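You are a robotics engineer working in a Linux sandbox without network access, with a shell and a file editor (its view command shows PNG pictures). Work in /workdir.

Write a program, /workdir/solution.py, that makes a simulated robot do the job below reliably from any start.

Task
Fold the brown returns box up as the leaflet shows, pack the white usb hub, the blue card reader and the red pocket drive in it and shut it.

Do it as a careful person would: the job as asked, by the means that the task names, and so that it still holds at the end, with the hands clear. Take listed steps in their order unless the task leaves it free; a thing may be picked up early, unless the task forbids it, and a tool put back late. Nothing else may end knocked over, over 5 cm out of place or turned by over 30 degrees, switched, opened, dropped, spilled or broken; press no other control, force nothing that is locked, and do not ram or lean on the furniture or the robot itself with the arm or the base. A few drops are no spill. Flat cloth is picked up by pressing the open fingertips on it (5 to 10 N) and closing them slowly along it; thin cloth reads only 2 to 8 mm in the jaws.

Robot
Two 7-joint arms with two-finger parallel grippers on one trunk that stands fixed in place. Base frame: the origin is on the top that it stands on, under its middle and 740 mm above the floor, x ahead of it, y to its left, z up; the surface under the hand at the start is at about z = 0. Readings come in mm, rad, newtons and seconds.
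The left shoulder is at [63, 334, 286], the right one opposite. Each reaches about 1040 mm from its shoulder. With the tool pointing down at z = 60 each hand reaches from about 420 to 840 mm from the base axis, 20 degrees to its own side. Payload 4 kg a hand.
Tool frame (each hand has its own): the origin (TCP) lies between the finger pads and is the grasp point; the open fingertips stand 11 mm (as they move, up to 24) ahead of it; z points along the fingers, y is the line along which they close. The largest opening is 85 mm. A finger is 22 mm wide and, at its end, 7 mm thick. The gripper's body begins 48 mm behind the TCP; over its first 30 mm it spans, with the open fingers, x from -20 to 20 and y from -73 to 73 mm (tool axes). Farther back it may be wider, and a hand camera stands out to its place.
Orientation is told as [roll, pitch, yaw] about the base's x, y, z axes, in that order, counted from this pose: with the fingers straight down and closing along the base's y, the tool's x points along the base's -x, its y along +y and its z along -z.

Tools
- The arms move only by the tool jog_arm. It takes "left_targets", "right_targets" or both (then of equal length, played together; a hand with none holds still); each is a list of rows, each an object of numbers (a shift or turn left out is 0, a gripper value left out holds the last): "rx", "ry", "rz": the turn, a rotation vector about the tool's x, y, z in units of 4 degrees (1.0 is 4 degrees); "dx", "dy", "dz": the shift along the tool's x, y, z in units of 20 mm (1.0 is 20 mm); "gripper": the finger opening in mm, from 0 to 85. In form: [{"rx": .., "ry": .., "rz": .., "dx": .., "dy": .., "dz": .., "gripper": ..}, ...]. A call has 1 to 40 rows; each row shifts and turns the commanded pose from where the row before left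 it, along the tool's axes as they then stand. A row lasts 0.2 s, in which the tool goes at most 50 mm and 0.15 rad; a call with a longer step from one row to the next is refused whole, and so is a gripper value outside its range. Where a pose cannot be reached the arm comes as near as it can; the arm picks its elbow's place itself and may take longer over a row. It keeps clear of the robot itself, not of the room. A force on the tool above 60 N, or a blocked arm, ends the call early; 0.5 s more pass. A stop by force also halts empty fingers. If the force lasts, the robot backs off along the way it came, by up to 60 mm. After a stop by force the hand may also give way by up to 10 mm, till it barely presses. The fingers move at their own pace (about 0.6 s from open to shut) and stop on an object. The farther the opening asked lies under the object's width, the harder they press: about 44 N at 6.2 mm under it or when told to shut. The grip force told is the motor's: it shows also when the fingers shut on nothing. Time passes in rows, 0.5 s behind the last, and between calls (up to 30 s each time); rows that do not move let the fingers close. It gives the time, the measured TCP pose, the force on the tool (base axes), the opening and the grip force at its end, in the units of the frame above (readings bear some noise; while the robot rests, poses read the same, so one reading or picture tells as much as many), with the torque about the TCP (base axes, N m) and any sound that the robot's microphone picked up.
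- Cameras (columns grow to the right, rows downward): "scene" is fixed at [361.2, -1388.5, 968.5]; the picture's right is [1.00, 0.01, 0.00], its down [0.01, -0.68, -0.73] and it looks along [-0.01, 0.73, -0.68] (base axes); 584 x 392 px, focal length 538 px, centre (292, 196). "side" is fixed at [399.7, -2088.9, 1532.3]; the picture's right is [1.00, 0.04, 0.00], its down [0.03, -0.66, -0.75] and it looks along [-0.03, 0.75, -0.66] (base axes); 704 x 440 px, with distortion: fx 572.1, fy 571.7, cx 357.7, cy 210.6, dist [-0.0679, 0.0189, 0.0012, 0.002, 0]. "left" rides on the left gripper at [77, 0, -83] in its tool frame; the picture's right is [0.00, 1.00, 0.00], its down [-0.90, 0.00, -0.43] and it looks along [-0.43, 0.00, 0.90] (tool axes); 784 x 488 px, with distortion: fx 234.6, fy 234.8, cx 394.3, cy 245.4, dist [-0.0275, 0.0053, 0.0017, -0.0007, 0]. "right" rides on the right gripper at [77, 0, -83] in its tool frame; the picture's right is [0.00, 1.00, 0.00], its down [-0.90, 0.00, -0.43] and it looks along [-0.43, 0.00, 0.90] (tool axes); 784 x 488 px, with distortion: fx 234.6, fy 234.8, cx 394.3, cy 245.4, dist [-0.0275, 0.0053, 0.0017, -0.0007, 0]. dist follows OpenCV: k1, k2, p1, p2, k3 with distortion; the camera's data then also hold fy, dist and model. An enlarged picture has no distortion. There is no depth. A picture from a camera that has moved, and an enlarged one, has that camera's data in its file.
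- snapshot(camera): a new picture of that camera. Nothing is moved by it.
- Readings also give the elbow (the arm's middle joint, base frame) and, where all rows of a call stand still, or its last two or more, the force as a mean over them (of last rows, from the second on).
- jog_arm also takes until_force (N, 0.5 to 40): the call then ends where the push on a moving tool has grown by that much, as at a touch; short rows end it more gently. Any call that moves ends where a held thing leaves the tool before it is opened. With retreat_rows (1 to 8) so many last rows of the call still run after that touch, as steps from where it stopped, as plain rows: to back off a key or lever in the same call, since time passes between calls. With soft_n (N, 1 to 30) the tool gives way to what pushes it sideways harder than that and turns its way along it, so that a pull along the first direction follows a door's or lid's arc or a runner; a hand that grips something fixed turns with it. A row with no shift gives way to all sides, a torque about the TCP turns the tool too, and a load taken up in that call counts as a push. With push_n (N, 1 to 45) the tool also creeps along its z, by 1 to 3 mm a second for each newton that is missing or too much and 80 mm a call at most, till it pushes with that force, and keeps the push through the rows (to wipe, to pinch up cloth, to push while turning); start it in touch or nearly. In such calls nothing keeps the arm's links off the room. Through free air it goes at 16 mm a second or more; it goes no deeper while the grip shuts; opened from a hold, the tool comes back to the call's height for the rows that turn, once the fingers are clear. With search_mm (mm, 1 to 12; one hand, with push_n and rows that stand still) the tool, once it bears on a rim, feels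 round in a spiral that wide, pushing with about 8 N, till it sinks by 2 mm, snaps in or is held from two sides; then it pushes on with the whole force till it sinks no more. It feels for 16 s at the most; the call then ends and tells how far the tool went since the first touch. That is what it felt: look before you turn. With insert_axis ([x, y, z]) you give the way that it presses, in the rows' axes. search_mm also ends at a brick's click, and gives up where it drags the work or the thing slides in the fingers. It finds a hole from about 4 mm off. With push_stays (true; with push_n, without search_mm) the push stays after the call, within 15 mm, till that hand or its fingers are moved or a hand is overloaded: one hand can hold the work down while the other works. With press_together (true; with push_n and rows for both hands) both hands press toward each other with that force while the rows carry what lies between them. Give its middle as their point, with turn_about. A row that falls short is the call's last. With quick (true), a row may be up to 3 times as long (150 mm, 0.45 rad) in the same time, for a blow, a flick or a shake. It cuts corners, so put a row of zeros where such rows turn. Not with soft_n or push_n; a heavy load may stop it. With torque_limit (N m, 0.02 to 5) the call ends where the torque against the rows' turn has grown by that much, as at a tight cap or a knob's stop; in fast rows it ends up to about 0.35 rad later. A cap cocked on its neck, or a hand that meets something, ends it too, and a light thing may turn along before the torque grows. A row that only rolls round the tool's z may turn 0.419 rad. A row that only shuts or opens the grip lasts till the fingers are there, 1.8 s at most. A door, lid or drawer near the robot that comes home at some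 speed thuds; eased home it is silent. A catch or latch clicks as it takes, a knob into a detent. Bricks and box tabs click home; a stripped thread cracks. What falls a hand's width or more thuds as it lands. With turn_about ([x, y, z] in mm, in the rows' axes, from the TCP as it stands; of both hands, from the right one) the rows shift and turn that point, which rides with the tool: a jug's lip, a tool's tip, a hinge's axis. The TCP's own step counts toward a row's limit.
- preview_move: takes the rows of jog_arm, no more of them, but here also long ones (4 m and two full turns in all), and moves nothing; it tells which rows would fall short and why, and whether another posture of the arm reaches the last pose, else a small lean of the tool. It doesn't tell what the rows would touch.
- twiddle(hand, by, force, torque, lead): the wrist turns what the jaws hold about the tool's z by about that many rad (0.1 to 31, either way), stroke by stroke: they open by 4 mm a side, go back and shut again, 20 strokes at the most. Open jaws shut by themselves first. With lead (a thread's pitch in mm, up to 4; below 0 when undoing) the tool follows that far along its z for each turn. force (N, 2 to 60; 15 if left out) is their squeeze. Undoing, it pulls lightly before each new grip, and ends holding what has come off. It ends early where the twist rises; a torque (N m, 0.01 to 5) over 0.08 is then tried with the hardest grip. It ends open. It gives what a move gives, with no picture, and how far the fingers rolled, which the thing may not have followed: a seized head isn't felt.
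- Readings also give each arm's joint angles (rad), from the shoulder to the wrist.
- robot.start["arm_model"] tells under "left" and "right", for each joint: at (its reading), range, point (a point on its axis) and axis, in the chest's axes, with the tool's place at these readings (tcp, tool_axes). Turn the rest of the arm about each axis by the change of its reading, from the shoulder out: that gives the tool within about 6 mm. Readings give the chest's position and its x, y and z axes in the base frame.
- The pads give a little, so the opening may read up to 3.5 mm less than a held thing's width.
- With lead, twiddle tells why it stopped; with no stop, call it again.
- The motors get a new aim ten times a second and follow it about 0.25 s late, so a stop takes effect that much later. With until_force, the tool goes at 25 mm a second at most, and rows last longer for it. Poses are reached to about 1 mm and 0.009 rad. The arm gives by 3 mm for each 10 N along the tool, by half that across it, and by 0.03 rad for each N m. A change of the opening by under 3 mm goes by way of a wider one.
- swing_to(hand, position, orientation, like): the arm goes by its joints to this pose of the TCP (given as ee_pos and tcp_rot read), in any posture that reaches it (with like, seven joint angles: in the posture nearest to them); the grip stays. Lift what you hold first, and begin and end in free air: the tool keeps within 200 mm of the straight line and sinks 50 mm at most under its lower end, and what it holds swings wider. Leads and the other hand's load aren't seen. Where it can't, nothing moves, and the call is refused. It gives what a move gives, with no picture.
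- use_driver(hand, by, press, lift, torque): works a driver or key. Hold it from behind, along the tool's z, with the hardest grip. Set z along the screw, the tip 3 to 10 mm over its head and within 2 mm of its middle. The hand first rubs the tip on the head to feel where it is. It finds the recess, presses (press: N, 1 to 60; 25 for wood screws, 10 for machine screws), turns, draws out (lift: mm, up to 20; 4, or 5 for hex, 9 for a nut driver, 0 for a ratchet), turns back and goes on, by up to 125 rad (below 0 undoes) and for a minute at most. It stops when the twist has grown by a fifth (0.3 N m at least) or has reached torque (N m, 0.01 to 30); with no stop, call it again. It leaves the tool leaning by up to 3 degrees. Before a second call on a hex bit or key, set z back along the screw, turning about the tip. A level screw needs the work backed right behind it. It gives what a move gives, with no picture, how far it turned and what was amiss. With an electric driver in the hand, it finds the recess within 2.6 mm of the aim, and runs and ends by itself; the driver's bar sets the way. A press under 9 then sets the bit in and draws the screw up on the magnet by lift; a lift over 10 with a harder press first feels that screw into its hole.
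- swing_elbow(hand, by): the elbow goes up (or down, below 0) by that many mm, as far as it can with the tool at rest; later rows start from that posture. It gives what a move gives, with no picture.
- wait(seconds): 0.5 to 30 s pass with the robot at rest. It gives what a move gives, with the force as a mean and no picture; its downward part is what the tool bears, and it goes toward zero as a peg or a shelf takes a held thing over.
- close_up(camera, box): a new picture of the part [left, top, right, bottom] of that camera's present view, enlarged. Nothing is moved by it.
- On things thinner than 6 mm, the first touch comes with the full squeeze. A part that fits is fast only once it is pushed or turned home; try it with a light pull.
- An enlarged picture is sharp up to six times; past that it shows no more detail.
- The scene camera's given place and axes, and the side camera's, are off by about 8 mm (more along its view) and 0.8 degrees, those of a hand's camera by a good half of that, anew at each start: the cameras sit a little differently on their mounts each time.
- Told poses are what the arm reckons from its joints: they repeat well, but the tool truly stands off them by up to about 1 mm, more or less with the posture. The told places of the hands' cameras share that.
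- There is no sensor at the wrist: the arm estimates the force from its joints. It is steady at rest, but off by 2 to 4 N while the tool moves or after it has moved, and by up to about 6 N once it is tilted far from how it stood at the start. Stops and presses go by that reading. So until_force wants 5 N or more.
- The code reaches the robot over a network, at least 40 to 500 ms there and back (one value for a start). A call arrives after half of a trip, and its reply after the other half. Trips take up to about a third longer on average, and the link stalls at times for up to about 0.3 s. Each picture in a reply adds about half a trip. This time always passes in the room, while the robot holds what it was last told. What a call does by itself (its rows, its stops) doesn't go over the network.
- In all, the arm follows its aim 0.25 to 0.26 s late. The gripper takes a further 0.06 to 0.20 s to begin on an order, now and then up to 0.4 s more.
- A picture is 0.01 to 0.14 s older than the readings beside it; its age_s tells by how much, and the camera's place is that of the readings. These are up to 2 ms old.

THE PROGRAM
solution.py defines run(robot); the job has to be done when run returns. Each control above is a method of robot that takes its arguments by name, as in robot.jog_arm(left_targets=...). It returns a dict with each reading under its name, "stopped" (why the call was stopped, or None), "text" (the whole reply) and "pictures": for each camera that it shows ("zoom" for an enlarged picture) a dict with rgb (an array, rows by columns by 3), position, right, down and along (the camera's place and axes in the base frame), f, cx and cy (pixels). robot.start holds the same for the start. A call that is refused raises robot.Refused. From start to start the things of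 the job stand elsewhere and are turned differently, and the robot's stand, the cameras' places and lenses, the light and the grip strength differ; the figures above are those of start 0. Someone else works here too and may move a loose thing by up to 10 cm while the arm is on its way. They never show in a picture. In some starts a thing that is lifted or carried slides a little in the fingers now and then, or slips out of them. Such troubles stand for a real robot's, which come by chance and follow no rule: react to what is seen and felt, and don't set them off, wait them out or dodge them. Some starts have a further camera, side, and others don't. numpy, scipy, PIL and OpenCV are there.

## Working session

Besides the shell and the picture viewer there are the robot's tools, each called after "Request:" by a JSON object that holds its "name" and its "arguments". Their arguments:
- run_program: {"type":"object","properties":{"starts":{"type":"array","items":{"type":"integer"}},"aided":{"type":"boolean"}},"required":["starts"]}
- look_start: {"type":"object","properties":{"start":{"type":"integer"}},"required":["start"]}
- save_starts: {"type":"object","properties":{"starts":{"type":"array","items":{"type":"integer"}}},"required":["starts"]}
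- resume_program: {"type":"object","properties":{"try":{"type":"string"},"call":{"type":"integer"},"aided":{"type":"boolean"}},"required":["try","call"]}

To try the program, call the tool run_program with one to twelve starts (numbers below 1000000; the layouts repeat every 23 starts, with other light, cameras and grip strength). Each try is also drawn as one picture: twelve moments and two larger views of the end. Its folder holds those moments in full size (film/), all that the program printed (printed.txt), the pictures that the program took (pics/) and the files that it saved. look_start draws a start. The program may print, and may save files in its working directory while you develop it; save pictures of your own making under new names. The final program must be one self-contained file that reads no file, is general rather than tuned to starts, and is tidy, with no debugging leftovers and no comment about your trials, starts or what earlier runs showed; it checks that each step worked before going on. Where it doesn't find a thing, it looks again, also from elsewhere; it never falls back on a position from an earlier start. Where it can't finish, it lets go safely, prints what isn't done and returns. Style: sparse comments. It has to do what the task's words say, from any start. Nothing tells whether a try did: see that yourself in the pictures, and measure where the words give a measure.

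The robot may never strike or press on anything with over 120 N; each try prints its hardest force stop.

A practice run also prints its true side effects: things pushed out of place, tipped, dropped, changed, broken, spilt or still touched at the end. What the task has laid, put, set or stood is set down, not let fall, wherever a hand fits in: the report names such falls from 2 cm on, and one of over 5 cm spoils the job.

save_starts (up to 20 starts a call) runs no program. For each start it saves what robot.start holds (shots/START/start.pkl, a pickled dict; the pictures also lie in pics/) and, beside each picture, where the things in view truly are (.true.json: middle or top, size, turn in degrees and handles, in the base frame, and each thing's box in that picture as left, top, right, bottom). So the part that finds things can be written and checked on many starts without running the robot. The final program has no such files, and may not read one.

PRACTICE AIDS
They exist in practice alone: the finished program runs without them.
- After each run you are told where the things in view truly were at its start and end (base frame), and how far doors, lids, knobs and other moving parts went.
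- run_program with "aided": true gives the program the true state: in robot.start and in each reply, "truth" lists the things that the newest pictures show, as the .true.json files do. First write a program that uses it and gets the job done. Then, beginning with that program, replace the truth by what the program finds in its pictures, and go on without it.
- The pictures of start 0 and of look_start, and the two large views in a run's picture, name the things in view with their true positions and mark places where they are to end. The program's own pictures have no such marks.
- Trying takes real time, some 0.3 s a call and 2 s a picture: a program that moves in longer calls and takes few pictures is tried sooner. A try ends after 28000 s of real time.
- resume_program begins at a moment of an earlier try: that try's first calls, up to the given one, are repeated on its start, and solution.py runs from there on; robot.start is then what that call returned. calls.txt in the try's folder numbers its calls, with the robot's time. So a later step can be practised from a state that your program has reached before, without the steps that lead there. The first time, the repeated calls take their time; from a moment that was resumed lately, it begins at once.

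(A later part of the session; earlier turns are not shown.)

```bash
cd /workdir; cat runs/062_start239/printed.txt | sed 's/np.int64(\(-\?[0-9]*\))/\1/g' | cut -c1-230
```

```text
#6 t5 r23 calibrate: box err[0.7 1.1 0.7] wall (array([ 1., -0.]), np.float64(603.1597389304006)) leaflet err[-0.1 3.4 1.1]
#23 t77 r133 calibrated 6 err[-0.1 -0.4 0.1] [0. 0. 0. 0. 0. 0.] [-0.6  1.7 -2.7 -0.  -0.1 -0.2] [-1.4  0.8 -2.2 -0.2 -0.4  0.1] [0. 0. 0. 0. 0. 0.]
#23 t77 r198   hunt ['white usb hub']
#35 t142 r349   hunted err[-0.5 0.2 1.1]
#35 t142 r349 surveyed table (290 199 90.0) [647.6 348.2] wall (array([ 1., -0.]), np.float64(648.0352862922259)) leaflet err[0.4 0.7 0.5] err[-0.0 0.7 -0.5] err[-0.8 0.4 0.1] err[-0.5 0.2 1.1]
#35 t142 r1200 plan (291 -114 22.5) (444 -246 37.5)
#35 t142 r1200 == step 0 side+ place (291 -114 22.5)
#35 t142 r1231 transfer blue card reader right [316.2   6.4] [538.  -88.5]
#38 t177 r1265   spot blue True err[-1.8 -0.3 -0.1] (40, 0)
#41 t183 r1271     clasp r tip [ 227.9 -157.8    2.2] F [-1.6  1.7  1.8] op 41.9 
#42 t188 r1279   ! stopped in row 24 (right hand): the held thing left the tool; the commanded pose is now th 
Trouble: the right hand was stopped: stopped in row 24 (right hand): the held thing left the tool; the commanded pose
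#45 t191 r1287   spot blue False err[-2.3 -0.9 -0.6] (40, 0)
#47 t205 r1305   look err[0.7 -0.8 0.1] (107, 0) | true (91 168 -1.0) 
#47 t205 r1360 transfer white usb hub left [ 31.5 -97.8] [ 537.8 -368.5]
#51 t233 r1390   spot white True err[3.2 -1.3 0.3] (38, 2)
#54 t239 r1397     clasp l tip [ -26.9 -264.8   11.5] F [-3.4 -0.2 -0.2] op 32.0 
#55 t241 r1400   ! stopped in row 9 (left hand): the held thing left the tool; the commanded pose is now the  
Trouble: the left hand was stopped: stopped in row 9 (left hand): the held thing left the tool; the commanded pose i
#58 t245 r1410   spot white False err[3.5 -1.3 -0.5] (36, 1)
#61 t252 r1420   look err[0.6 -1.1 0.1] (109, 4) | true (91 168 -1.0) 
#61 t252 r1452 transfer red pocket drive right [ 313.9 -153. ] [558.  -88.6]
#64 t268 r1463   spot red True err[-1.6 -0.4 -0.3] (48, 0)
#67 t273 r1468     clasp r tip [ 226.9 -316.5    2.1] F [-0.7  1.3  1.3] op 50.0 
#69 t277 r1475   glance r err[-5.1 -0.4 -0.3] held err[0.6 -1.1 0.1] (17, 0)
#71 t281 r1479     down 0 stopped in row 9 (right hand): the force r tip [ 472.5 -247.8    2.2] F [-0.2  0.9  2.4] op 50.0 
#74 t284 r1484   spot red True err[-1.7 -1.4 -0.2] (48, 0)
#74 t284 r1530 transfer white usb hub left [  57.5 -112.3] [ 537.8 -368.5]
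#78 t313 r1553   spot white True err[0.3 -1.8 -0.5] (44, 0)
#81 t318 r1557     clasp l tip [  -4.6 -274.    10. ] F [-3.6  1.2  0.3] op 32.0 
#83 t324 r1567   glance l err[0.6 -1.1 0.1] held err[0.6 -1.1 0.1] (0, 0)
#85 t329 r1571     down 0 stopped in row 9 (left hand): the force  l tip [ 457.5 -502.4   10.5] F [-0.8  1.8  1.4] op 32.0 
#88 t332 r1575   spot white True err[1.0 -1.8 0.2] (42, 1)
#88 t332 r1588 transfer blue card reader right [ 443.7 -149.9] [ 337.8 -408.4]
#92 t350 r1606   spot blue True err[-2.4 -1.0 -0.1] (40, 0)
#95 t356 r1612     clasp r tip [ 357.2 -310.1    6.1] F [1.6 1.  0.8] op 41.9 
#97 t362 r1622   glance r err[-0.9 1.5 -0.0] held err[0.6 -1.1 0.1] (23, 0)
#99 t366 r1626     down 0 stopped in row 9 (right hand): the force r tip [ 251.8 -569.9    6.4] F [-0.6  1.7  0.9] op 41.9 
#102 t369 r1632   spot blue True err[0.5 0.5 0.1] (40, 0)
#102 t369 r1637 slide right 16 16 6.5
#107 t385 r1657   glance r err[-0.5 -0.3 0.1] held err[0.6 -1.1 0.1] (60, 0)
#115 t406 r1700   look err[-0.9 -1.1 0.3] (199, 0) | true (246 -40 12.0) 
#115 t406 r1704 slide right 5 5 33.3
#118 t416 r1714   glance r err[-0.2 -1.6 0.3] held err[-0.9 -1.1 0.3] (125, 1)
#125 t431 r1737   look err[-0.9 -0.4 0.4] (199, 0) | true (277 -100 18.0) 
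#125 t431 r1737 calibrate: box err[-0.9 -0.4 0.4] wall (array([ 1., -0.]), np.float64(648.0352862922259)) leaflet err[0.4 0.7 0.5]
#144 t484 r1803 calibrated 8 err[-0.5 0.2 0.2] [0. 0. 0. 0. 0. 0.] [ 0.3  1.7 -1.6 -0.1 -0.3  0. ] [-0.8  2.7 -1.6  0.1 -0.5  0.2] [0. 0. 0. 0. 0. 0.]
#144 t484 r1803 team 22.2 left 6 [-30.   60.   26.9] [  0.   0. -10.]
#151 t506 r1824   glance r err[-0.9 0.1 0.2] held err[-0.5 0.2 0.2] (90, 0)
#152 t506 r1827   glance l err[-0.1 0.4 -0.0] held err[-0.5 0.2 0.2] (84, 1)
#157 t514 r1840   glance l err[-0.1 0.4 -0.0] held err[-0.5 0.2 0.2] (84, 1)
#161 t521 r1852     edge 7.5 7.3 l tip [163.1  -9.2   0.3] F [12.8  0.2  3.3] op 40.3 
#163 t532 r1872     angle 133.6 135 l tip [80.3 -9.9 28.9] F [3.2 0.  4.3] op 40.9 
#164 t534 r1877     angle 142.1 149 l tip [ 76.5 -12.6  24.9] F [4.5 1.7 6.5] op 43.6 
#165 t535 r1880     angle 144.0 152.8 l tip [ 75.5 -12.4  23.6] F [ 6.1  0.7 10.4] op 40.9 
#166 t556 r1914     waited l tip [ 74.5 -11.8  22.7] F [5.2 0.8 9. ] op 40.9 
#172 t570 r1935   look err[-1.1 -1.2 -0.1] (210, 0) side+ 86/87 ear+- -11/-12 ear++ -11/-12 | true (276 -99 18.0) ear+-=-12 ear++=-12 side+=87
#172 t570 r1935 == step 1 side- place (291 -114 22.5)
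#172 t570 r1935 team 33.2 left 6 [26.2 62.2 28.9] [-2.2  1.3 -9.7]
#180 t598 r1965   glance r err[-0.5 -1.3 0.0] held err[-1.1 -1.2 -0.1] (134, 1)
#181 t598 r1968   glance l err[1.9 -0.6 0.2] held err[-1.1 -1.2 -0.1] (76, 0)
#186 t606 r1980   glance l err[1.7 -0.5 0.2] held err[-2.1 -1.2 -0.1] (75, 1)
#192 t616 r1993     edge 13.2 6.2 l tip [-156.1  -11.6    0.1] F [-10.3   1.1   1.7] op 40.3 
#194 t626 r2011     angle 134.4 135 l tip [-73.2  -9.   29.5] F [-2.1  1.3  4.3] op 40.0 
#195 t628 r2014     angle 143.1 148.8 l tip [-68.6  -9.4  25. ] F [-4.9  4.  10.8] op 40.3 
#196 t649 r2046     waited l tip [-67.5  -9.5  24.3] F [-3.7  2.9  9.9] op 40.3 
#202 t660 r2063   look err[-1.0 -1.3 -0.3] (198, 2) side- 86/85 ear-- -2/-1 ear-+ -2/-1 | true (284 -97 19.0) side-=85
#202 t660 r2063 == step 2 ear+- place (291 -114 22.5)
#202 t660 r2064 team 35.0 right 0 [  0.  108.   26.9] [  0.   0. -10.]
#207 t670 r2075   glance l err[2.1 -3.6 -0.3] held err[-1.0 -1.3 -0.3] (148, 8)
#208 t670 r2077   glance r err[-0.6 -0.2 -0.4] held err[-1.0 -1.3 -0.3] (70, 3)
#213 t678 r2089   glance r err[-0.5 -0.2 -0.4] held err[-1.0 -1.3 -0.3] (69, 3)
#215 t682 r2094     clasp r tip [ 108.4 -121.3   35.4] F [0.2 3.  2.4] op 3.2 
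#216 t689 r2109     bent r tip [ 74.2 -42.7  38. ] F [-3.8  1.3  0. ] op 2.9 
#225 t710 r2140   look err[0.9 -1.7 -0.5] (188, 0) ear+- 88/85 | true (284 -98 19.0) ear+-=85 side+=85
#225 t710 r2140 == step 3 ear-- place (291 -114 22.5)
#225 t710 r2145 slide left 2 2 29.6
#229 t724 r2155   glance l err[1.8 -0.4 -0.7] held err[0.9 -1.7 -0.5] (125, 1)
#231 t727 r2159     clasp l tip [100.3  29.6  39.6] F [-1.3  2.4  0. ] op 2.9 
#238 t738 r2174   look err[-1.6 -1.7 0.2] (192, 0) | true (290 -112 22.0) 
#238 t738 r2174 team 24.2 left 3 [ -2.1 109.2  29.2] [ 4.3 -2.5 -8.7]
#243 t751 r2188   glance r err[-1.3 -2.4 0.3] held err[-1.6 -1.7 0.2] (143, 0)
#244 t751 r2190   glance l err[0.5 -0.5 0.4] held err[-1.6 -1.7 0.2] (86, 1)
#249 t760 r2202   glance l err[0.9 -0.2 0.4] held err[-0.6 -1.7 0.2] (85, 1)
#251 t764 r2208     clasp l tip [-100.4 -121.    35.7] F [-0.2  2.5  0. ] op 3.2 
#252 t771 r2225     bent l tip [-74.4 -41.3  38.1] F [ 1.3  2.4 -0.6] op 3.2 
#261 t801 r2270   look err[1.0 -1.9 0.0] (180, 1) ear-- 86/85 | true (287 -112 22.0) ear--=85
#261 t801 r2270 == step 4 ear++ place (291 -114 22.5)
#261 t801 r2270 team 35.0 left 3 [  -2.2 -161.2   28.9] [-1.3  2.2 -9.7]
#266 t823 r2296   glance r err[-1.3 0.1 0.1] held err[1.0 -1.9 0.0] (84, 0)
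#267 t823 r2298   glance l err[1.7 -2.3 -0.2] held err[1.0 -1.9 0.0] (91, 1)
#272 t832 r2311   glance l err[1.6 -2.5 -0.3] held err[1.0 -1.9 0.0] (92, 1)
#274 t836 r2317     clasp l tip [108.3 121.8  35. ] F [0.2 2.9 0.2] op 2.9 
#275 t842 r2337     bent l tip [75.8 44.7 38.5] F [-2.4  8.3  0.5] op 3.2 
#283 t861 r2373   look err[1.4 -1.3 0.2] (175, 0) ear++ 82/85 | true (287 -114 22.0) ear++=85
#283 t861 r2373 == step 5 ear-+ place (291 -114 22.5)
#283 t861 r2373 team 22.6 left 3 [   0.  -108.    26.9] [  0.   0. -10.]
#287 t876 r2392   glance r err[0.0 -0.8 0.3] held err[1.4 -1.3 0.2] (103, 0)
#288 t876 r2394   glance l err[1.3 -1.9 0.4] held err[1.4 -1.3 0.2] (95, 0)
#293 t884 r2406   glance l err[1.3 -2.0 0.4] held err[1.4 -1.3 0.2] (94, 0)
#295 t888 r2414     clasp l tip [-100.6  122.2   35.6] F [0.1 2.2 0.5] op 2.9 
#296 t895 r2433     bent l tip [-74.5  44.3  37.3] F [0.4 7.3 0. ] op 2.9 
#305 t917 r2469   look err[0.9 -2.2 0.4] (187, 0) ear-+ 83/86 | true (288 -114 22.0) ear-+=86
#305 t917 r2469 == step 6 front place (291 -114 22.5)
#305 t917 r2469 team 30.5 right 3 [ 0.  22.4 29.2] [-0.  -5.  -8.7]
#310 t932 r2486   glance l err[0.2 -1.9 0.3] held err[0.9 -2.2 0.4] (103, 0)
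#311 t932 r2488   glance r err[-2.5 1.5 0.3] held err[0.9 -2.2 0.4] (37, 0)
#316 t941 r2500   glance r err[-2.5 1.6 0.3] held err[0.9 -2.2 0.4] (37, 0)
#321 t950 r2514     edge 10.8 6.5 r tip [  -1.2 -202.4    0.1] F [ -3.3 -14.8   5.8] op 40.3 
#324 t963 r2542     up r tip [ -0.2 -70.7  90.8] F [ 0.6 -0.6  3. ] op 40.0 
#331 t980 r2570   look err[-1.5 -1.2 0.3] (192, 0) front 40/42 rim 15/13 inner 6/1 | true (287 -111 22.0) side+=83 rim=13 front=42
#331 t980 r2570 == step 7 rim place (291 -114 22.5)
#331 t980 r2570 team 33.3 right 1 [ -4.4 200.   28.9] [-2.6  0.  -9.7]
#335 t990 r2582   glance l err[1.3 -2.1 0.2] held err[-1.5 -1.2 0.3] (119, 0)
#336 t990 r2585   glance r err[-2.0 1.2 0.2] held err[-1.5 -1.2 0.3] (63, 1)
#341 t999 r2597   glance r err[-2.3 0.9 0.2] held err[-2.5 -1.2 0.3] (63, 1)
#350 t1017 r2629     creased r tip [  0.9 -74.2  62.2] F [ 0.1 -1.  48.8] op 0.0 
#352 t1027 r2645   ! stopped in row 13 (right hand): the force on the tool passed its limit at 60 N (the readin 
Trouble: the right hand was stopped: stopped in row 13 (right hand): the force on the tool passed its limit at 60 N (
#358 t1039 r2663   look err[1.5 -1.0 0.2] (214, 0) front 50/53 rim 41/47 inner 19/7 | true (282 -98 22.0) side+=87 inner=7 rim=47 front=53
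#358 t1039 r2663 == step 7 rim place (291 -114 22.5)
#358 t1039 r2663 team 32.2 right 1 [ -4.4 200.   28.9] [-2.6  0.  -9.7]
#362 t1048 r2673   glance l err[1.5 -1.2 0.2] held err[1.5 -1.0 0.2] (120, 0)
#363 t1048 r2675   glance r err[-1.2 1.5 0.2] held err[1.5 -1.0 0.2] (36, 0)
#368 t1056 r2686   glance r err[-2.0 1.5 0.2] held err[0.5 -1.0 0.2] (35, 0)
#378 t1076 r2721     creased r tip [  0.4 -74.3  59. ] F [-2.1  2.  26. ] op 0.0 
#380 t1087 r2740     rolled r tip [  1.9 -43.5  31.4] F [1.3 5.4 4.2] op 0.0 
#387 t1104 r2766   look err[-1.0 -1.1 0.0] (254, 0) front 50/53 rim 72/51 inner 31/52 | true (283 -98 22.0) inner=52 rim=51
#387 t1104 r2766 == step 8 inner place (291 -114 22.5)
#387 t1104 r2766 team 31.9 right 1 [  0.  150.   26.9] [  0.   0. -10.]
#390 t1113 r2777   glance l err[2.0 -2.4 -0.0] held err[-1.0 -1.1 0.0] (151, 5)
#391 t1113 r2779   glance r err[-1.2 1.9 0.1] held err[-1.0 -1.1 0.0] (171, 1)
#396 t1121 r2791   glance r err[-1.2 1.8 0.2] held err[-1.0 -1.1 0.0] (156, 1)
#397 t1124 r2795     pinch r tip [  -0.4 -103.7   57.7] F [-1.9  1.3  1.9] op 85.1 
#398 t1127 r2800     pinch r tip [  0.1 -48.3  72.5] F [-2.3 -0.9  1.5] op 85.1 
#399 t1130 r2805     pinch r tip [ -0.3 -66.5  59.6] F [-0.6  2.   2.2] op 40.0 
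#400 t1135 r2820     pinch r tip [ -0.2 -70.    9.2] F [-1.5  1.8  6.9] op 26.5 
#401 t1139 r2828     pinch r tip [ -0.1 -78.3  13.1] F [-1.3  5.9 -0.4] op 9.2 
#402 t1142 r2834     pinched r tip [  0.1 -78.5  13.1] F [1.8 4.9 1.1] op 9.2 
#408 t1152 r2851   !  heard: click, click
#408 t1152 r2851     seated r tip [ -0.4 -77.2  56.4] F [-4.1  2.7 12.6] op 0.0 
#414 t1161 r2864   look err[1.5 -2.1 0.0] (206, 0) front 91/90 rim 81/81 inner 98/98 | true (283 -98 22.0) ear+-=90 inner=98 rim=81 front=90 side-=89 ear--=90
#414 t1161 r2864 == step 9 wing+ place (291 -114 22.5)
#414 t1161 r2865 team 20.1 left 2 [-60.  220.   26.9] [  0.   0. -10.]
#418 t1180 r2883   glance r err[-1.4 -2.2 0.0] held err[1.5 -2.1 0.0] (87, 1)
#419 t1180 r2885   glance l err[0.8 -0.1 -0.1] held err[1.5 -2.1 0.0] (131, 0)
#424 t1189 r2898   glance l err[0.9 0.1 -0.1] held err[1.5 -2.1 0.0] (134, 0)
#428 t1196 r2910     edge 7.5 6.2 l tip [149.  229.2   0. ] F [14.8  3.6  2.9] op 40.0 
#430 t1207 r2930     angle 134.1 135 l tip [ 80.1 228.   23.3] F [3.9 2.8 1.6] op 40.0 
#431 t1208 r2932     angle 147.7 149 l tip [ 74.9 227.9  17.6] F [1.4 3.2 4.1] op 40.0 
#432 t1209 r2934     angle 154.7 155.9 l tip [ 72.9 227.8  14.1] F [1.8 1.4 4.8] op 40.0 
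#433 t1220 r2950     waited l tip [ 72.9 227.9  13.9] F [1.6 1.4 3.8] op 40.0 
#439 t1233 r2971   look err[-0.8 -0.8 -0.0] (205, 0) ear-- 84/90 wing+ 91/92 | true (282 -98 22.0) wing+=92
#439 t1233 r2971 == step 10 wing- place (444 -246 37.5)
#439 t1233 r2975 slide right 10 10 24.2
#442 t1243 r2986   glance r err[0.2 -1.4 -0.1] held err[-0.8 -0.8 -0.0] (145, 0)
#444 t1247 r2990     clasp r tip [ 45.1 -78.2  21.9] F [-1.1  1.5  2.6] op 9.5 
#450 t1258 r3009   look err[-1.3 -0.4 0.4] (199, 0) ear-- 83/90 | true (445 -245 37.0) 
#450 t1258 r3009 team 30.8 left 2 [ 32.2 163.8  28.9] [ 1.3  2.2 -9.7]
#456 t1272 r3024   glance r err[0.4 -0.3 0.5] held err[-1.3 -0.4 0.4] (108, 0)
#457 t1272 r3026   glance l err[1.4 -1.5 0.5] held err[-1.3 -0.4 0.4] (92, 0)
#462 t1281 r3038   glance l err[0.4 -1.5 0.5] held err[-2.3 -0.4 0.4] (96, 0)
#467 t1289 r3053     edge 9.5 6.6 l tip [-147.4  228.6    0.3] F [-8.4  2.5  4.5] op 39.6 
#469 t1300 r3072     angle 133.7 135 l tip [-78.1 229.2  23.7] F [-4.6  0.1  4.5] op 40.0 
#470 t1301 r3075     angle 146.9 149 l tip [-73.  229.1  18.2] F [-2.5  0.9  4.2] op 40.0 
#471 t1303 r3077     angle 154.8 157.0 l tip [-70.3 228.9  14.5] F [-0.7 -0.3  5.1] op 40.0 
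#472 t1313 r3094     waited l tip [-70.1 229.   14.1] F [-0.3  0.2  4.5] op 40.0 
#478 t1325 r3113   look err[-1.3 0.0 -0.0] (199, 0) wing- 91/91 ear-- 82/90 | true (445 -248 36.0) wing-=91
#478 t1325 r3113 == step 11 flap place (444 -246 37.5)
#478 t1325 r3113 team 33.2 right 2 [  2.1 168.8  29.2] [-4.3  2.5 -8.7]
#488 t1350 r3141   glance l err[2.2 -1.2 -0.1] held err[-1.3 0.0 -0.0] (115, 5)
#489 t1350 r3144   glance r err[-2.1 2.2 -0.0] held err[-1.3 0.0 -0.0] (38, 2)
#494 t1360 r3157   glance r err[-3.8 1.5 -0.3] held err[-5.3 1.0 -0.0] (38, 0)
#500 t1370 r3175     edge 12.4 6.3 r tip [ -1.  338.7   0. ] F [-0.2 14.1  5.5] op 40.3 
#502 t1379 r3193     angle 115.9 120 r tip [  0.2 279.7  27.4] F [0.3 6.1 5. ] op 40.9 
#503 t1380 r3195     angle 122.1 125.4 r tip [  0.1 276.5  26.1] F [-0.3  5.3  5.6] op 40.9 
#504 t1383 r3200     waited r tip [  0.1 276.2  26. ] F [-0.5  4.4  5.9] op 40.9 
#513 t1403 r3228   look err[-1.7 -0.1 0.3] (192, 0) flap 67/67 ear-- 81/90 | true (456 -252 36.0) flap=67
#513 t1403 r3228 == step 12 back place (444 -246 37.5)
#513 t1403 r3229 team 32.7 left 5 [  6.  -78.2  41.1] [ 4.2  0.  -9.1]
#518 t1419 r3247   glance r err[-1.4 -0.5 0.2] held err[-1.7 -0.1 0.3] (78, 0)
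#519 t1419 r3249   glance l err[-1.1 -0.4 0.1] held err[-1.7 -0.1 0.3] (58, 0)
#521 t1423 r3253     clasp r tip [ 16.9 -78.5  18.9] F [0.2 2.7 4.8] op 9.5 
#522 t1423 r3255   glance l err[-0.7 -0.7 -0.8] held err[-0.7 -1.1 -0.7] (58, 0)
#527 t1433 r3273     edge 8.6 4.1 l tip [ 46.9 298.   -0.1] F [ 0.5 12.4  9.7] op 40.3 
#530 t1451 r3312     up l tip [ 47.2  23.  173.1] F [-0.7  4.8  1.2] op 40.0 
#537 t1476 r3351   look err[-1.4 -0.5 0.3] (209, 0) back 42/43 lid 14/13 ear-- 82/90 | true (455 -252 36.0) lid=13 back=43
#537 t1476 r3351 == step 13 lid place (444 -246 37.5)
#537 t1476 r3351 transfer red pocket drive right [558.1 -89.5] [ 425.8 -280.4]
#540 t1483 r3359   spot red True err[-0.8 -0.4 -0.5] (48, 0)
#543 t1489 r3364     clasp r tip [180.7  69.5   2.8] F [-0.5  1.6  2.6] op 50.0 
#545 t1493 r3372   glance r err[-1.7 -0.4 0.3] held err[-1.4 -0.5 0.3] (41, 1)
#547 t1499 r3380     down 0 stopped in row 20 (right hand): the forc r tip [-40.5  -7.8   5.7] F [-0.4  1.4  2.9] op 50.0 
#550 t1503 r3385   spot red True err[-1.2 -0.6 0.1] (39, 0)
#550 t1503 r3385 transfer blue card reader right [ 333.2 -406.8] [ 493.4 -230.7]
#553 t1507 r3390   spot blue True err[-0.8 0.0 -0.2] (39, 0)
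#556 t1513 r3396     clasp r tip [-189.4  -52.3    7. ] F [-1.8  2.2  2.8] op 41.9 
#558 t1520 r3405   glance r err[-2.9 0.7 0.0] held err[-1.4 -0.5 0.3] (35, 1)
#560 t1526 r3413     down 0 stopped in row 20 (right hand): the forc r tip [45.4 -3.4  9.7] F [-0.6  1.8  6.3] op 41.9 
#563 t1529 r3418   spot blue True err[-4.2 -0.4 -0.4] (24, 0)
#563 t1529 r3418 transfer white usb hub right [ 537.5 -370.6] [ 424.  -212.2]
#566 t1535 r3424   spot white True err[-3.0 -0.4 0.3] (44, 0)
#569 t1540 r3429     clasp r tip [  -2.3 -145.     2.3] F [-0.2  1.8  4. ] op 32.0 
#571 t1544 r3435   glance r err[-2.5 0.9 0.4] held err[-1.4 -0.5 0.3] (71, 1)
#573 t1551 r3443     down 0 stopped in row 20 (right hand): the forc r tip [ 1.  50.4  5.4] F [-2.   2.8  4.2] op 32.0 
#576 t1554 r3448   spot white True err[-1.6 0.8 -0.1] (44, 0)
#579 t1560 r3455   look err[-1.3 0.6 0.3] (218, 0) ear-- 82/90 | true (455 -252 36.0) 
#579 t1560 r3455 team 26.8 left 3 [  -4.9 -106.    48.6] [ 2.9  5.3 -8. ]
#585 t1581 r3471   glance r err[-1.4 0.4 0.2] held err[-1.3 0.6 0.3] (94, 0)
#586 t1581 r3473   glance l err[2.6 -2.8 0.9] held err[-1.3 0.6 0.3] (76, 9)
#588 t1586 r3477   glance l err[2.5 -3.2 0.0] held err[-1.3 -0.4 -0.7] (75, 9)
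#589 t1594 r3490     hooked l tip [-0.5 17.8 82.3] F [0.2 3.5 0.2] op 40.0 
#590 t1596 r3494     (-112, 80) r tip [   1.3 -121.6   75.3] F [-0.5  2.4  1.6] op 0.0 
#591 t1600 r3501     (-60, 74) r tip [  1.4 -69.5  68.2] F [-1.7  0.5 -3.1] op 0.0 
#592 t1602 r3505     pressed l tip [-0.1 16.6 78.9] F [-0.4  3.4  9.2] op 40.0 
#593 t1604 r3508     (-54, 69) r tip [  1.1 -64.3  63.1] F [ 1.3 -0.8 -0.7] op 0.0 
#594 t1607 r3513     (-95, 72) r tip [   0.4 -104.6   66.3] F [-1.6  3.3  0.4] op 0.0 
#595 t1609 r3518     shut l tip [ 0.  14.9 57.1] F [ 0.5  2.4 12.2] op 40.3 
#596 t1612 r3522     shut l tip [ 0.  14.9 57.1] F [ 0.5  2.1 12.2] op 40.3 
#597 t1614 r3526     shut l tip [ 0.1 14.8 57.1] F [ 0.6  2.2 12.1] op 40.3 
#603 t1629 r3549   hunt ['white usb hub']
#622 t1705 r3637   hunted err[5.3 294.3 55.4]
#622 t1705 r3637   look err[0.3 -0.3 -0.4] (103, 1) back 88/88 lid 93/95 flap 86/85 ear-- 82/90 ear-+ 83/90 ear++ 82/90 | true (457 -254 37.0) ear++=90 side+=90 flap=85 lid=95 back=88 ear-+=90
#622 t1705 r3637 DONE
```

```bash
cd /workdir; for i in 230 231 232 233 234 236 237 238 239 240 241; do echo $i $(grep -E 'surveyed' runs/062_start$i/printed.txt | cut -c1-20) '|' $(grep -E ' plan ' runs/062_start$i/printed.txt | cut -c1-150); done; ls -la runs/062_start235 runs/062_start239 | head -30; nproc; free -g; cat /tmp/dryA.txt /tmp/dryB.txt | grep -E 'DONE|FAILED|layout' | cut -c1-200 | tail -30
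```

```text
230 #20 t67 r140 surveye | #20 t67 r730 plan (417 -546 44.5) (268 -333 -158.0)
231 #23 t85 r162 surveye | #23 t85 r883 plan (283 -173 14.9) (323 -293 14.9)
232 #21 t57 r175 surveye | #21 t57 r962 plan (461 -501 45.0) (283 -340 -142.5)
233 #36 t116 r257 survey | #36 t116 r1157 plan (465 -465 52.2) (248 -403 -0.3)
234 #21 t76 r198 surveye | #21 t76 r1089 plan (404 -219 67.5) (356 -213 52.5) (405 -264 37.5)
236 #19 t56 r171 surveye | #19 t56 r783 plan (415 -542 44.1) (289 -332 -150.9)
237 #20 t67 r187 surveye | #20 t67 r1042 plan (451 -481 52.2) (354 -313 -172.8)
238 #22 t82 r206 surveye | #22 t82 r1208 plan (278 -121 22.6) (371 -264 15.1)
239 #35 t142 r349 survey | #35 t142 r1200 plan (291 -114 22.5) (444 -246 37.5)
240 #24 t64 r186 surveye | #24 t64 r1083 plan (294 -132 22.6) (402 -268 30.1)
241 #23 t77 r172 surveye | #23 t77 r1107 plan (451 -482 51.8) (356 -314 -173.2)
runs/062_start235:
total 1432
drwxr-xr-x  4 agent agent    4096 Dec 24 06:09 .
drwxr-xr-x 75 agent agent    4096 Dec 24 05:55 ..
-rw-r--r--  1 agent agent     614 Jan  1  1970 calls.txt
drwxr-xr-x  2 agent agent    4096 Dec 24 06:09 film
-rw-r--r--  1 agent agent 1284089 Jan  1  1970 film.png
drwxr-xr-x  2 agent agent    4096 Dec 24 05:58 pics
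-rw-r--r--  1 agent agent     550 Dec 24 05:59 printed.txt
-rw-r--r--  1 agent agent   53738 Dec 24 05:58 shots.pkl
-rw-r--r--  1 agent agent   97891 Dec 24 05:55 solution.py

runs/062_start239:
total 2340
drwxr-xr-x  4 agent agent    4096 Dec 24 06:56 .
drwxr-xr-x 75 agent agent    4096 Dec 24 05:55 ..
-rw-r--r--  1 agent agent   12798 Jan  1  1970 calls.txt
drwxr-xr-x  2 agent agent    4096 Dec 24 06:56 film
-rw-r--r--  1 agent agent 1459065 Jan  1  1970 film.png
drwxr-xr-x  2 agent agent   12288 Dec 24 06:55 pics
-rw-r--r--  1 agent agent   19999 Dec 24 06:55 printed.txt
-rw-r--r--  1 agent agent  589643 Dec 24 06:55 shots.pkl
-rw-r--r--  1 agent agent   97891 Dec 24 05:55 solution.py
-rw-r--r--  1 agent agent    8859 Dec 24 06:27 state_172.pkl
-rw-r--r--  1 agent agent    9031 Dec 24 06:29 state_202.pkl
-rw-r--r--  1 agent agent    9197 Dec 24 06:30 state_225.pkl
-rw-r--r--  1 agent agent    9441 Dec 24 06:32 state_261.pkl
-rw-r--r--  1 agent agent    9607 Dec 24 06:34 state_283.pkl
-rw-r--r--  1 agent agent    9800 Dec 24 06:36 state_305.pkl
-rw-r--r--  1 agent agent    9899 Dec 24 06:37 state_331.pkl
2
               total        used        free      shared  buff/cache   available
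Mem:               3           0           3           0           0           3
Swap:              0           0           0
  FAILED 4 Failed("the ('side', 1) is not folded")
  FAILED 10 Failed("the ('side', 1) is not folded")
```

```bash
cd /workdir; for i in 231 233 234 236 237; do echo "=== $i"; sed 's/np.int64(\(-\?[0-9]*\))/\1/g' runs/062_start$i/printed.txt | awk '/== step 11/{p=1} p' | grep -E 'angle|waited|look|hooked|\(-|pressed|shut|Trouble|FAILED|!|team' | grep -v 'down 0' | awk '{k=$4; if(k=="shut" && last=="shut") next; last=k; print}' | cut -d' ' -f1,4- | cut -c1-190 | head -34; done
```

```text
=== 231
#449 team 20.3 left 6 [-40.  190.   26.9] [  0.   0. -10.]
#466     angle 119.1 120 l tip [ 30.3 283.4  26.7] F [-0.1  5.3  2.4] op 40.3 
#467     waited l tip [ 30.4 283.2  26.7] F [0.1 5.  2.4] op 40.3 
#473   look err[-1.7 0.7 -0.1] (199, 0) flap 64/63 ear-- 80/90 | true (325 -293 13.0) flap=63
#473 team 32.5 left 0 [ -6.  -78.2  41.1] [-4.2  0.  -9.1]
#496   look err[-1.2 1.7 -0.5] (165, 0) back 45/43 lid 11/13 ear-- 81/90 | true (325 -292 13.0) back=43 lid=13
#554   look err[-1.0 1.9 -0.5] (212, 0) ear-- 81/90 | true (325 -292 13.0) 
#554 team 26.3 left 3 [   4.9 -106.    48.6] [-2.9  5.3 -8. ]
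#564     hooked l tip [ 0.4 17.9 82.3] F [0.8 3.7 0.4] op 39.9 
#565     (-112, 80) r tip [  -1.6 -124.    74.8] F [-0.9 -1.8 -1.2] op 0.0 
#566     (-60, 74) r tip [ -1.3 -72.3  67.4] F [ 0.1 -4.1 -5.3] op 0.0 
#567     pressed l tip [ 0.6 16.3 86.2] F [1.1 6.5 9.5] op 40.3 
#568     (-54, 69) r tip [ -1.2 -65.6  62.4] F [-0.  -2.4 -6.2] op 0.0 
#569     (-95, 72) r tip [  -0.9 -107.1   66.1] F [-1.  -1.1 -2.2] op 0.0 
#570     shut l tip [ 1.  14.8 78.1] F [-0.2  5.7 12.1] op 40.7 
#578   look err[-3.1 7.9 -1.1] (156, 25) back 56/73 lid 39/43 flap 71/63 ear-- 81/90 ear++ 81/88 | true (327 -294 13.0) ear++=88 back=73 lid=43 ear-+=88
#578 team 25.9 left 3 [   4.9 -106.    48.6] [-2.9  5.3 -8. ]
#586     hooked l tip [ 0.1 17.5 82.4] F [ 2.5  2.1 -0.3] op 39.5 
#587     (-112, 80) r tip [  -2.2 -129.2   75.2] F [ 0.1 -2.  -2.8] op 0.0 
#588     (-60, 74) r tip [ -1.8 -77.4  66.8] F [-0.  -5.5 -4.5] op 0.0 
#589     pressed l tip [ 0.1 16.8 86.9] F [0.7 6.4 8.8] op 40.3 
#590     (-54, 69) r tip [ -1.9 -71.2  62.4] F [ 0.9 -4.7 -5. ] op 0.0 
#591     (-95, 72) r tip [  -1.2 -113.1   66.1] F [-0.3 -2.2 -3.3] op 0.0 
#592     shut l tip [ 0.3 15.5 75.8] F [ 1.5  5.8 12. ] op 40.3 
#605   look err[-5.1 10.7 -1.2] (150, 18) back 56/50 lid 41/45 flap 71/56 ear-- 81/90 ear++ 81/88 | true (326 -287 12.0) back=50 side+=91 lid=45 rim=83 inner=96 wing-=92 flap=56
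#605 team 23.7 left 3 [   4.9 -106.    48.6] [-2.9  5.3 -8. ]
Trouble: is not where it was
#629   look err[-1.8 3.2 -0.8] (158, 1) flap 71/56 ear-- 81/90 ear++ 81/88 | true (326 -287 12.0) 
#629 team 26.4 left 3 [   4.9 -106.    48.6] [-2.9  5.3 -8. ]
#638     hooked l tip [-0.5 17.5 82.1] F [ 0.9  2.7 -0.2] op 40.7 
#639     (-112, 80) r tip [  -2.  -125.6   74.8] F [-1.7 -0.6 -2.1] op 0.0 
#640     (-60, 74) r tip [ -1.8 -73.8  67.2] F [ 0.8 -4.9 -5.8] op 0.0 
#641     pressed l tip [ 0.6 15.6 86.4] F [-0.2  3.4  8.7] op 41.0 
#642     (-54, 69) r tip [ -1.4 -66.7  64. ] F [-0.8 -3.8 -3.6] op 0.0 
=== 233
#440 team 34.0 left 3 [  2.1 168.8  29.2] [-4.3  2.5 -8.7]
#459     angle 117.8 120 l tip [ -0.4 281.6  26.8] F [2.3 0.7 1.3] op 40.3 
#460     angle 120.6 122.8 l tip [ -0.3 280.2  26.4] F [2.2 0.8 0.3] op 40.3 
#461     waited l tip [ -0.1 279.7  26.2] F [1.9 0.6 0.9] op 40.3 
#467   look err[-1.4 0.5 -0.6] (175, 0) flap 65/65 | true (257 -407 -1.0) flap=65
#467 team 32.5 left 2 [ -6.  -78.2  41.1] [-4.2  0.  -9.1]
#490   look err[1.0 1.5 -0.3] (198, 0) back 45/44 lid 12/13 | true (257 -406 -2.0) back=44 lid=13
#533   look err[1.1 1.7 -0.2] (200, 1) | true (257 -410 -2.0) 
#533 team 35.0 left 3 [  -4.9 -106.    48.6] [ 2.9  5.3 -8. ]
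#542     hooked l tip [ 0.2 16.8 82. ] F [ 1.3  0.8 -1.3] op 40.3 
#543     (-112, 80) r tip [   2.6 -123.3   75.2] F [-0.4 -0.8  1.1] op 0.0 
#544     (-60, 74) r tip [  2.9 -71.8  68.1] F [ 1.1 -3.7 -2.2] op 0.0 
#545     pressed l tip [ 1.1 15.7 86.5] F [-0.6  3.7 10.7] op 40.9 
#546     (-54, 69) r tip [  2.9 -64.3  62.6] F [ 1.3 -3.8 -2.3] op 0.0 
#547     (-95, 72) r tip [   2.5 -106.2   66.3] F [ 2.9 -1.5 -1. ] op 0.0 
#548     shut l tip [ 0.6 14.9 78.7] F [-0.9  2.  11.4] op 40.9 
#566   look err[-0.3 -2.2 -0.9] (240, 11) back 49/49 lid 43/43 flap 64/62 | true (258 -413 -2.0) back=49 lid=43 flap=62
#566 team 35.0 left 3 [  -4.9 -106.    48.6] [ 2.9  5.3 -8. ]
#575     hooked l tip [-0.4 17.4 81.2] F [-0.8 -2.4 -1.2] op 39.2 
#576     (-112, 80) r tip [   1.6 -122.4   74.9] F [-0.1 -1.4  1.2] op 0.0 
#577     (-60, 74) r tip [  1.2 -71.1  68.1] F [ 1.4 -3.6 -1.7] op 0.0 
#578     pressed l tip [ 0.5 15.7 75.3] F [-1.   2.   8.7] op 39.6 
#579     (-54, 69) r tip [  1.3 -68.4  62.7] F [-0.  -7.8  1.4] op 0.0 
#580     (-95, 72) r tip [   0.5 -105.7   66.3] F [ 0.1 -0.2 -0.3] op 0.0 
#581     shut l tip [ 0.6 14.8 66.6] F [-0.9  0.6 11.2] op 39.6 
Trouble: way for the left hand
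#622 FAILED the white usb hub is not to be seen
=== 234
#467 team 34.7 right 3 [  2.1 168.8  29.2] [-4.3  2.5 -8.7]
#491     angle 118.1 120 r tip [ -0.9 279.   27.6] F [-0.3  2.5  2.5] op 39.5 
#492     waited r tip [ -0.8 278.9  27.5] F [-0.6  1.8  2.7] op 39.5 
#498   look err[0.4 0.8 -0.1] (198, 0) flap 63/62 ear+- 82/90 | true (413 -273 37.0) flap=62
#498 team 32.7 left 5 [  6.  -78.2  41.1] [ 4.2  0.  -9.1]
#525   look err[-1.7 1.1 0.4] (168, 3) back 42/38 lid 10/19 flap 60/50 ear+- 82/90 | true (412 -273 37.0) back=38 lid=19 flap=50
Trouble: hand met something beside the blue card reader
#551   look err[-1.6 1.0 0.4] (168, 1) lid 11/19 flap 58/50 ear+- 81/90 | true (412 -273 37.0) 
#596   look err[0.7 0.9 0.2] (178, 0) lid 12/19 flap 58/50 ear+- 81/90 | true (412 -273 37.0) 
#596 team 28.4 left 3 [  -4.9 -106.    48.6] [ 2.9  5.3 -8. ]
#607     hooked l tip [ 0.  17.8 83. ] F [0.7 1.6 0. ] op 40.8 
#608     (-112, 80) r tip [   0.7 -121.8   74.5] F [ 2.3 -0.3 -3.1] op 0.0 
#609     (-60, 74) r tip [ -0.2 -70.6  66.4] F [ 2.1 -4.5 -7. ] op 0.0 
#610     pressed l tip [-0.7 16.3 91.4] F [0.8 3.9 9.8] op 37.7 
#611     (-54, 69) r tip [ -0.2 -64.6  61.4] F [ 2.4 -3.6 -7.5] op 0.0 
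#612     (-95, 72) r tip [   0.1 -105.4   66.3] F [ 2.2 -1.2 -4.5] op 0.0 
#613     shut l tip [-0.6 16.2 78. ] F [-0.2  3.9 11.9] op 40.8 
#621   look err[-0.9 -0.4 0.8] (249, 4) back 68/72 lid 60/56 flap 66/54 | true (416 -278 37.0) ear++=88 inner=96 rim=83 back=72 lid=56 ear-+=88 flap=54
#621 team 31.8 left 3 [  -4.9 -106.    48.6] [ 2.9  5.3 -8. ]
Trouble: is not where it was
#680   look err[-2.6 5.0 0.0] (70, 22) flap 67/54 | true (416 -278 37.0) ear++=86 back=49 lid=44 ear-+=86
#680 team 28.7 left 3 [  -4.9 -106.    48.6] [ 2.9  5.3 -8. ]
#691     hooked l tip [ 0.  17.1 83. ] F [-0.3  1.1  1.2] op 40.0 
#692     (-112, 80) r tip [   1.2 -126.6   74.6] F [ 2.5 -0.3 -2.7] op 0.0 
#693     (-60, 74) r tip [  0.7 -76.6  67.1] F [ 1.2 -4.  -7.1] op 0.0 
#694     pressed l tip [ 0.5 17.7 88.8] F [1.1 6.6 9.5] op 40.8 
#695     (-54, 69) r tip [  1.  -72.7  62.8] F [ 0.  -7.7 -1.8] op 0.0 
#696     (-95, 72) r tip [   0.5 -110.1   65.9] F [ 2.2 -0.6 -2.2] op 0.0 
#697     shut l tip [ 0.4 16.2 75.9] F [-0.4  3.9 11.9] op 40.8 
#728   look err[-0.5 -0.6 1.0] (129, 83) back 67/49 lid 61/45 flap 70/52 | true (413 -275 37.0) side+=90 ear-+=88 side-=91 flap=52
Trouble: for the white usb hub
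#742 FAILED the box is not to be made out
=== 236
#400 team 34.0 right 2 [ -0.  160.9  27.7] [ 0.   7.1 -7.1]
#416     angle 120.7 120 r tip [  0.3 284.5  26. ] F [0.4 3.2 1.4] op 40.0 
#417     waited r tip [  0.3 284.2  25.9] F [0.3 3.  1.1] op 40.0 
#424   look err[1.9 -0.9 0.1] (194, 0) flap 66/65 | true (288 -327 -152.0) flap=65
#424 team 32.7 right 5 [  6.  -78.2  41.1] [ 4.2  0.  -9.1]
#449   look err[0.5 -0.2 0.4] (207, 2) back 43/44 lid 14/13 | true (289 -328 -152.0) side+=89 back=44 lid=13
#502   look err[0.8 -0.5 0.3] (211, 3) ear-- 84/90 | true (289 -328 -152.0) 
#502 team 33.2 right 3 [  -4.9 -106.    48.6] [ 2.9  5.3 -8. ]
#511     hooked r tip [-0.4 17.3 82.7] F [-1.4  1.   1.9] op 40.6 
#512     (-112, 80) l tip [   1.8 -121.2   74.9] F [-0.2  0.2 -1.9] op 0.0 
#513     (-60, 74) l tip [  2.3 -70.2  65.5] F [ 0.5 -3.5 -5.4] op 0.0 
#514     pressed r tip [-0.5 18.7 85.9] F [-1.   3.7  9.8] op 40.6 
#515     (-54, 69) l tip [  2.2 -63.6  62.2] F [ 1.  -2.7 -3.9] op 0.0 
#516     (-95, 72) l tip [   1.8 -104.2   66.2] F [-1.4 -1.2 -4. ] op 0.0 
#517     shut r tip [-0.6 18.6 77.1] F [-0.1  2.6 11.4] op 41.3 
#545   look err[0.5 -1.0 0.4] (77, 2) back 48/50 lid 46/44 flap 57/59 ear-- 84/90 | true (289 -327 -152.0) rim=83 back=50 lid=44 flap=59
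#545 team 33.2 right 3 [  -4.9 -106.    48.6] [ 2.9  5.3 -8. ]
#554     hooked r tip [-0.3 17.9 82.2] F [-1.4  1.7  0.9] op 39.7 
#555     (-112, 80) l tip [   1.8 -121.    74.9] F [ 0.   0.2 -2.9] op 0.0 
#556     (-60, 74) l tip [  1.6 -72.   64.7] F [ 0.1 -2.6 -6.4] op 0.0 
#557     pressed r tip [-0.5 19.8 86.5] F [-0.4  0.9 10.6] op 40.0 
#558     (-54, 69) l tip [  1.8 -64.7  62.1] F [ 0.2 -3.5 -6. ] op 0.0 
#559     (-95, 72) l tip [   1.7 -104.6   66.8] F [ 2.  -1.2 -4.1] op 0.0 
#560     shut r tip [-0.8 17.5 77.8] F [-1.2 -2.1 12. ] op 40.0 
#568   look err[1.5 -0.7 -0.7] (93, 1) back 49/72 lid 46/45 flap 54/56 ear-- 84/90 ear++ 82/88 | true (290 -328 -151.0) inner=96 back=72 ear++=88 ear-+=89 flap=56
#568 team 33.2 right 3 [  -4.9 -106.    48.6] [ 2.9  5.3 -8. ]
#576     hooked r tip [-0.4 16.7 82. ] F [-1.9 -0.5 -0.3] op 40.0 
#577     (-112, 80) l tip [   1.9 -122.2   75.6] F [ 0.5  0.4 -3. ] op 0.0 
#578     (-60, 74) l tip [  0.8 -72.1  63.7] F [ 0.3 -3.7 -4.8] op 0.0 
#579     pressed r tip [-0.6 20.  85.9] F [-0.   2.9  9.9] op 40.6 
#580     (-54, 69) l tip [  1.2 -64.8  61.2] F [-0.5 -1.5 -4.8] op 0.0 
#581     (-95, 72) l tip [   0.9 -105.4   65.7] F [-0.3 -1.6 -1.6] op 0.0 
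#582     shut r tip [-0.4 17.4 77.4] F [-0.2 -1.2 12.6] op 40.3 
#590   look err[1.7 -1.3 -0.3] (88, 2) back 48/72 lid 46/45 flap 55/58 ear-- 84/90 ear++ 82/89 | true (292 -327 -150.0) wing-=89 flap=58
=== 237
#386 team 34.0 right 2 [ -0.  160.9  27.7] [ 0.   7.1 -7.1]
#402     angle 119.1 120 r tip [  0.3 284.5  27.2] F [-0.4  3.5  4.4] op 40.8 
#403     waited r tip [  0.2 284.1  27.1] F [0.2 3.  3.6] op 40.8 
#410   look err[-1.6 -1.1 0.6] (190, 0) flap 63/64 | true (355 -308 -174.0) flap=64
#410 team 32.7 right 4 [  6.  -78.2  41.1] [ 4.2  0.  -9.1]
#435   look err[-1.6 -0.5 -0.1] (195, 0) back 44/44 lid 13/13 | true (356 -309 -173.0) back=44 lid=13
#483   look err[-2.1 -0.5 -0.0] (197, 1) | true (356 -309 -173.0) 
#483 team 29.4 right 3 [   4.9 -106.    48.6] [-2.9  5.3 -8. ]
#494     hooked r tip [ 0.2 17.6 82.7] F [-0.6  0.3  1.7] op 39.7 
#495     (-112, 80) l tip [  -2.2 -121.3   75.1] F [ 0.  -1.6 -0.9] op 0.0 
#496     (-60, 74) l tip [ -2.4 -72.   64.8] F [ 0.4 -4.5 -4.5] op 0.0 
#497     pressed r tip [-0.5 18.9 86.1] F [ 0.7  3.9 11. ] op 40.8 
#498     (-54, 69) l tip [ -2.6 -64.4  61.6] F [-0.5 -2.9 -3. ] op 0.0 
#499     (-95, 72) l tip [  -1.5 -104.7   66.1] F [-0.7 -1.8 -0.3] op 0.0 
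#500     shut r tip [-0.6 18.7 76.9] F [ 1.4  1.3 11.6] op 40.5 
#508   look err[-0.3 -9.6 -0.1] (158, 13) back 56/72 lid 41/44 flap 65/61 | true (356 -308 -173.0) ear-+=88 back=72 ear++=88 lid=44 flap=61
#508 team 33.2 right 3 [   4.9 -106.    48.6] [-2.9  5.3 -8. ]
Trouble: is not where it was
#518   look err[-0.6 -3.3 -0.1] (148, 0) back 53/72 | true (356 -308 -173.0) 
#518 team 30.4 right 3 [   4.9 -106.    48.6] [-2.9  5.3 -8. ]
#527     hooked r tip [ 0.1 17.2 82.5] F [ 0.4 -0.   2.2] op 40.5 
#528     (-112, 80) l tip [  -1.4 -123.5   74.9] F [ 0.4 -1.5 -0.8] op 0.0 
#529     (-60, 74) l tip [ -1.2 -73.3  64.5] F [-1.9 -5.  -4.4] op 0.0 
#530     pressed r tip [-0.2 19.1 85.8] F [1.1 2.9 8.9] op 40.8 
#531     (-54, 69) l tip [ -1.5 -66.2  60.6] F [-1.5 -4.2 -3.1] op 0.0 
#532     (-95, 72) l tip [  -0.9 -105.9   66.4] F [ 0.6 -3.2 -1.2] op 0.0 
#533     shut r tip [-0.4 17.  77.6] F [ 1.   0.2 11.1] op 40.8 
#541   look err[-0.1 -10.0 0.0] (155, 12) back 57/72 lid 41/45 flap 62/58 ear-+ 82/89 | true (357 -311 -173.0) inner=96 rim=83 side+=90 flap=58
#541 team 33.2 right 3 [   4.9 -106.    48.6] [-2.9  5.3 -8. ]
Trouble: is not where it was
#551   look err[0.1 -4.5 -0.1] (153, 0) back 54/72 ear-+ 82/89 | true (357 -311 -173.0) 
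#551 team 31.2 right 3 [   4.9 -106.    48.6] [-2.9  5.3 -8. ]
#560     hooked r tip [-0.3 16.7 81.8] F [0.7 0.9 2.9] op 40.0 
#561     (-112, 80) l tip [  -2.3 -124.2   75.2] F [ 0.2 -1.2  0.6] op 0.0 
```

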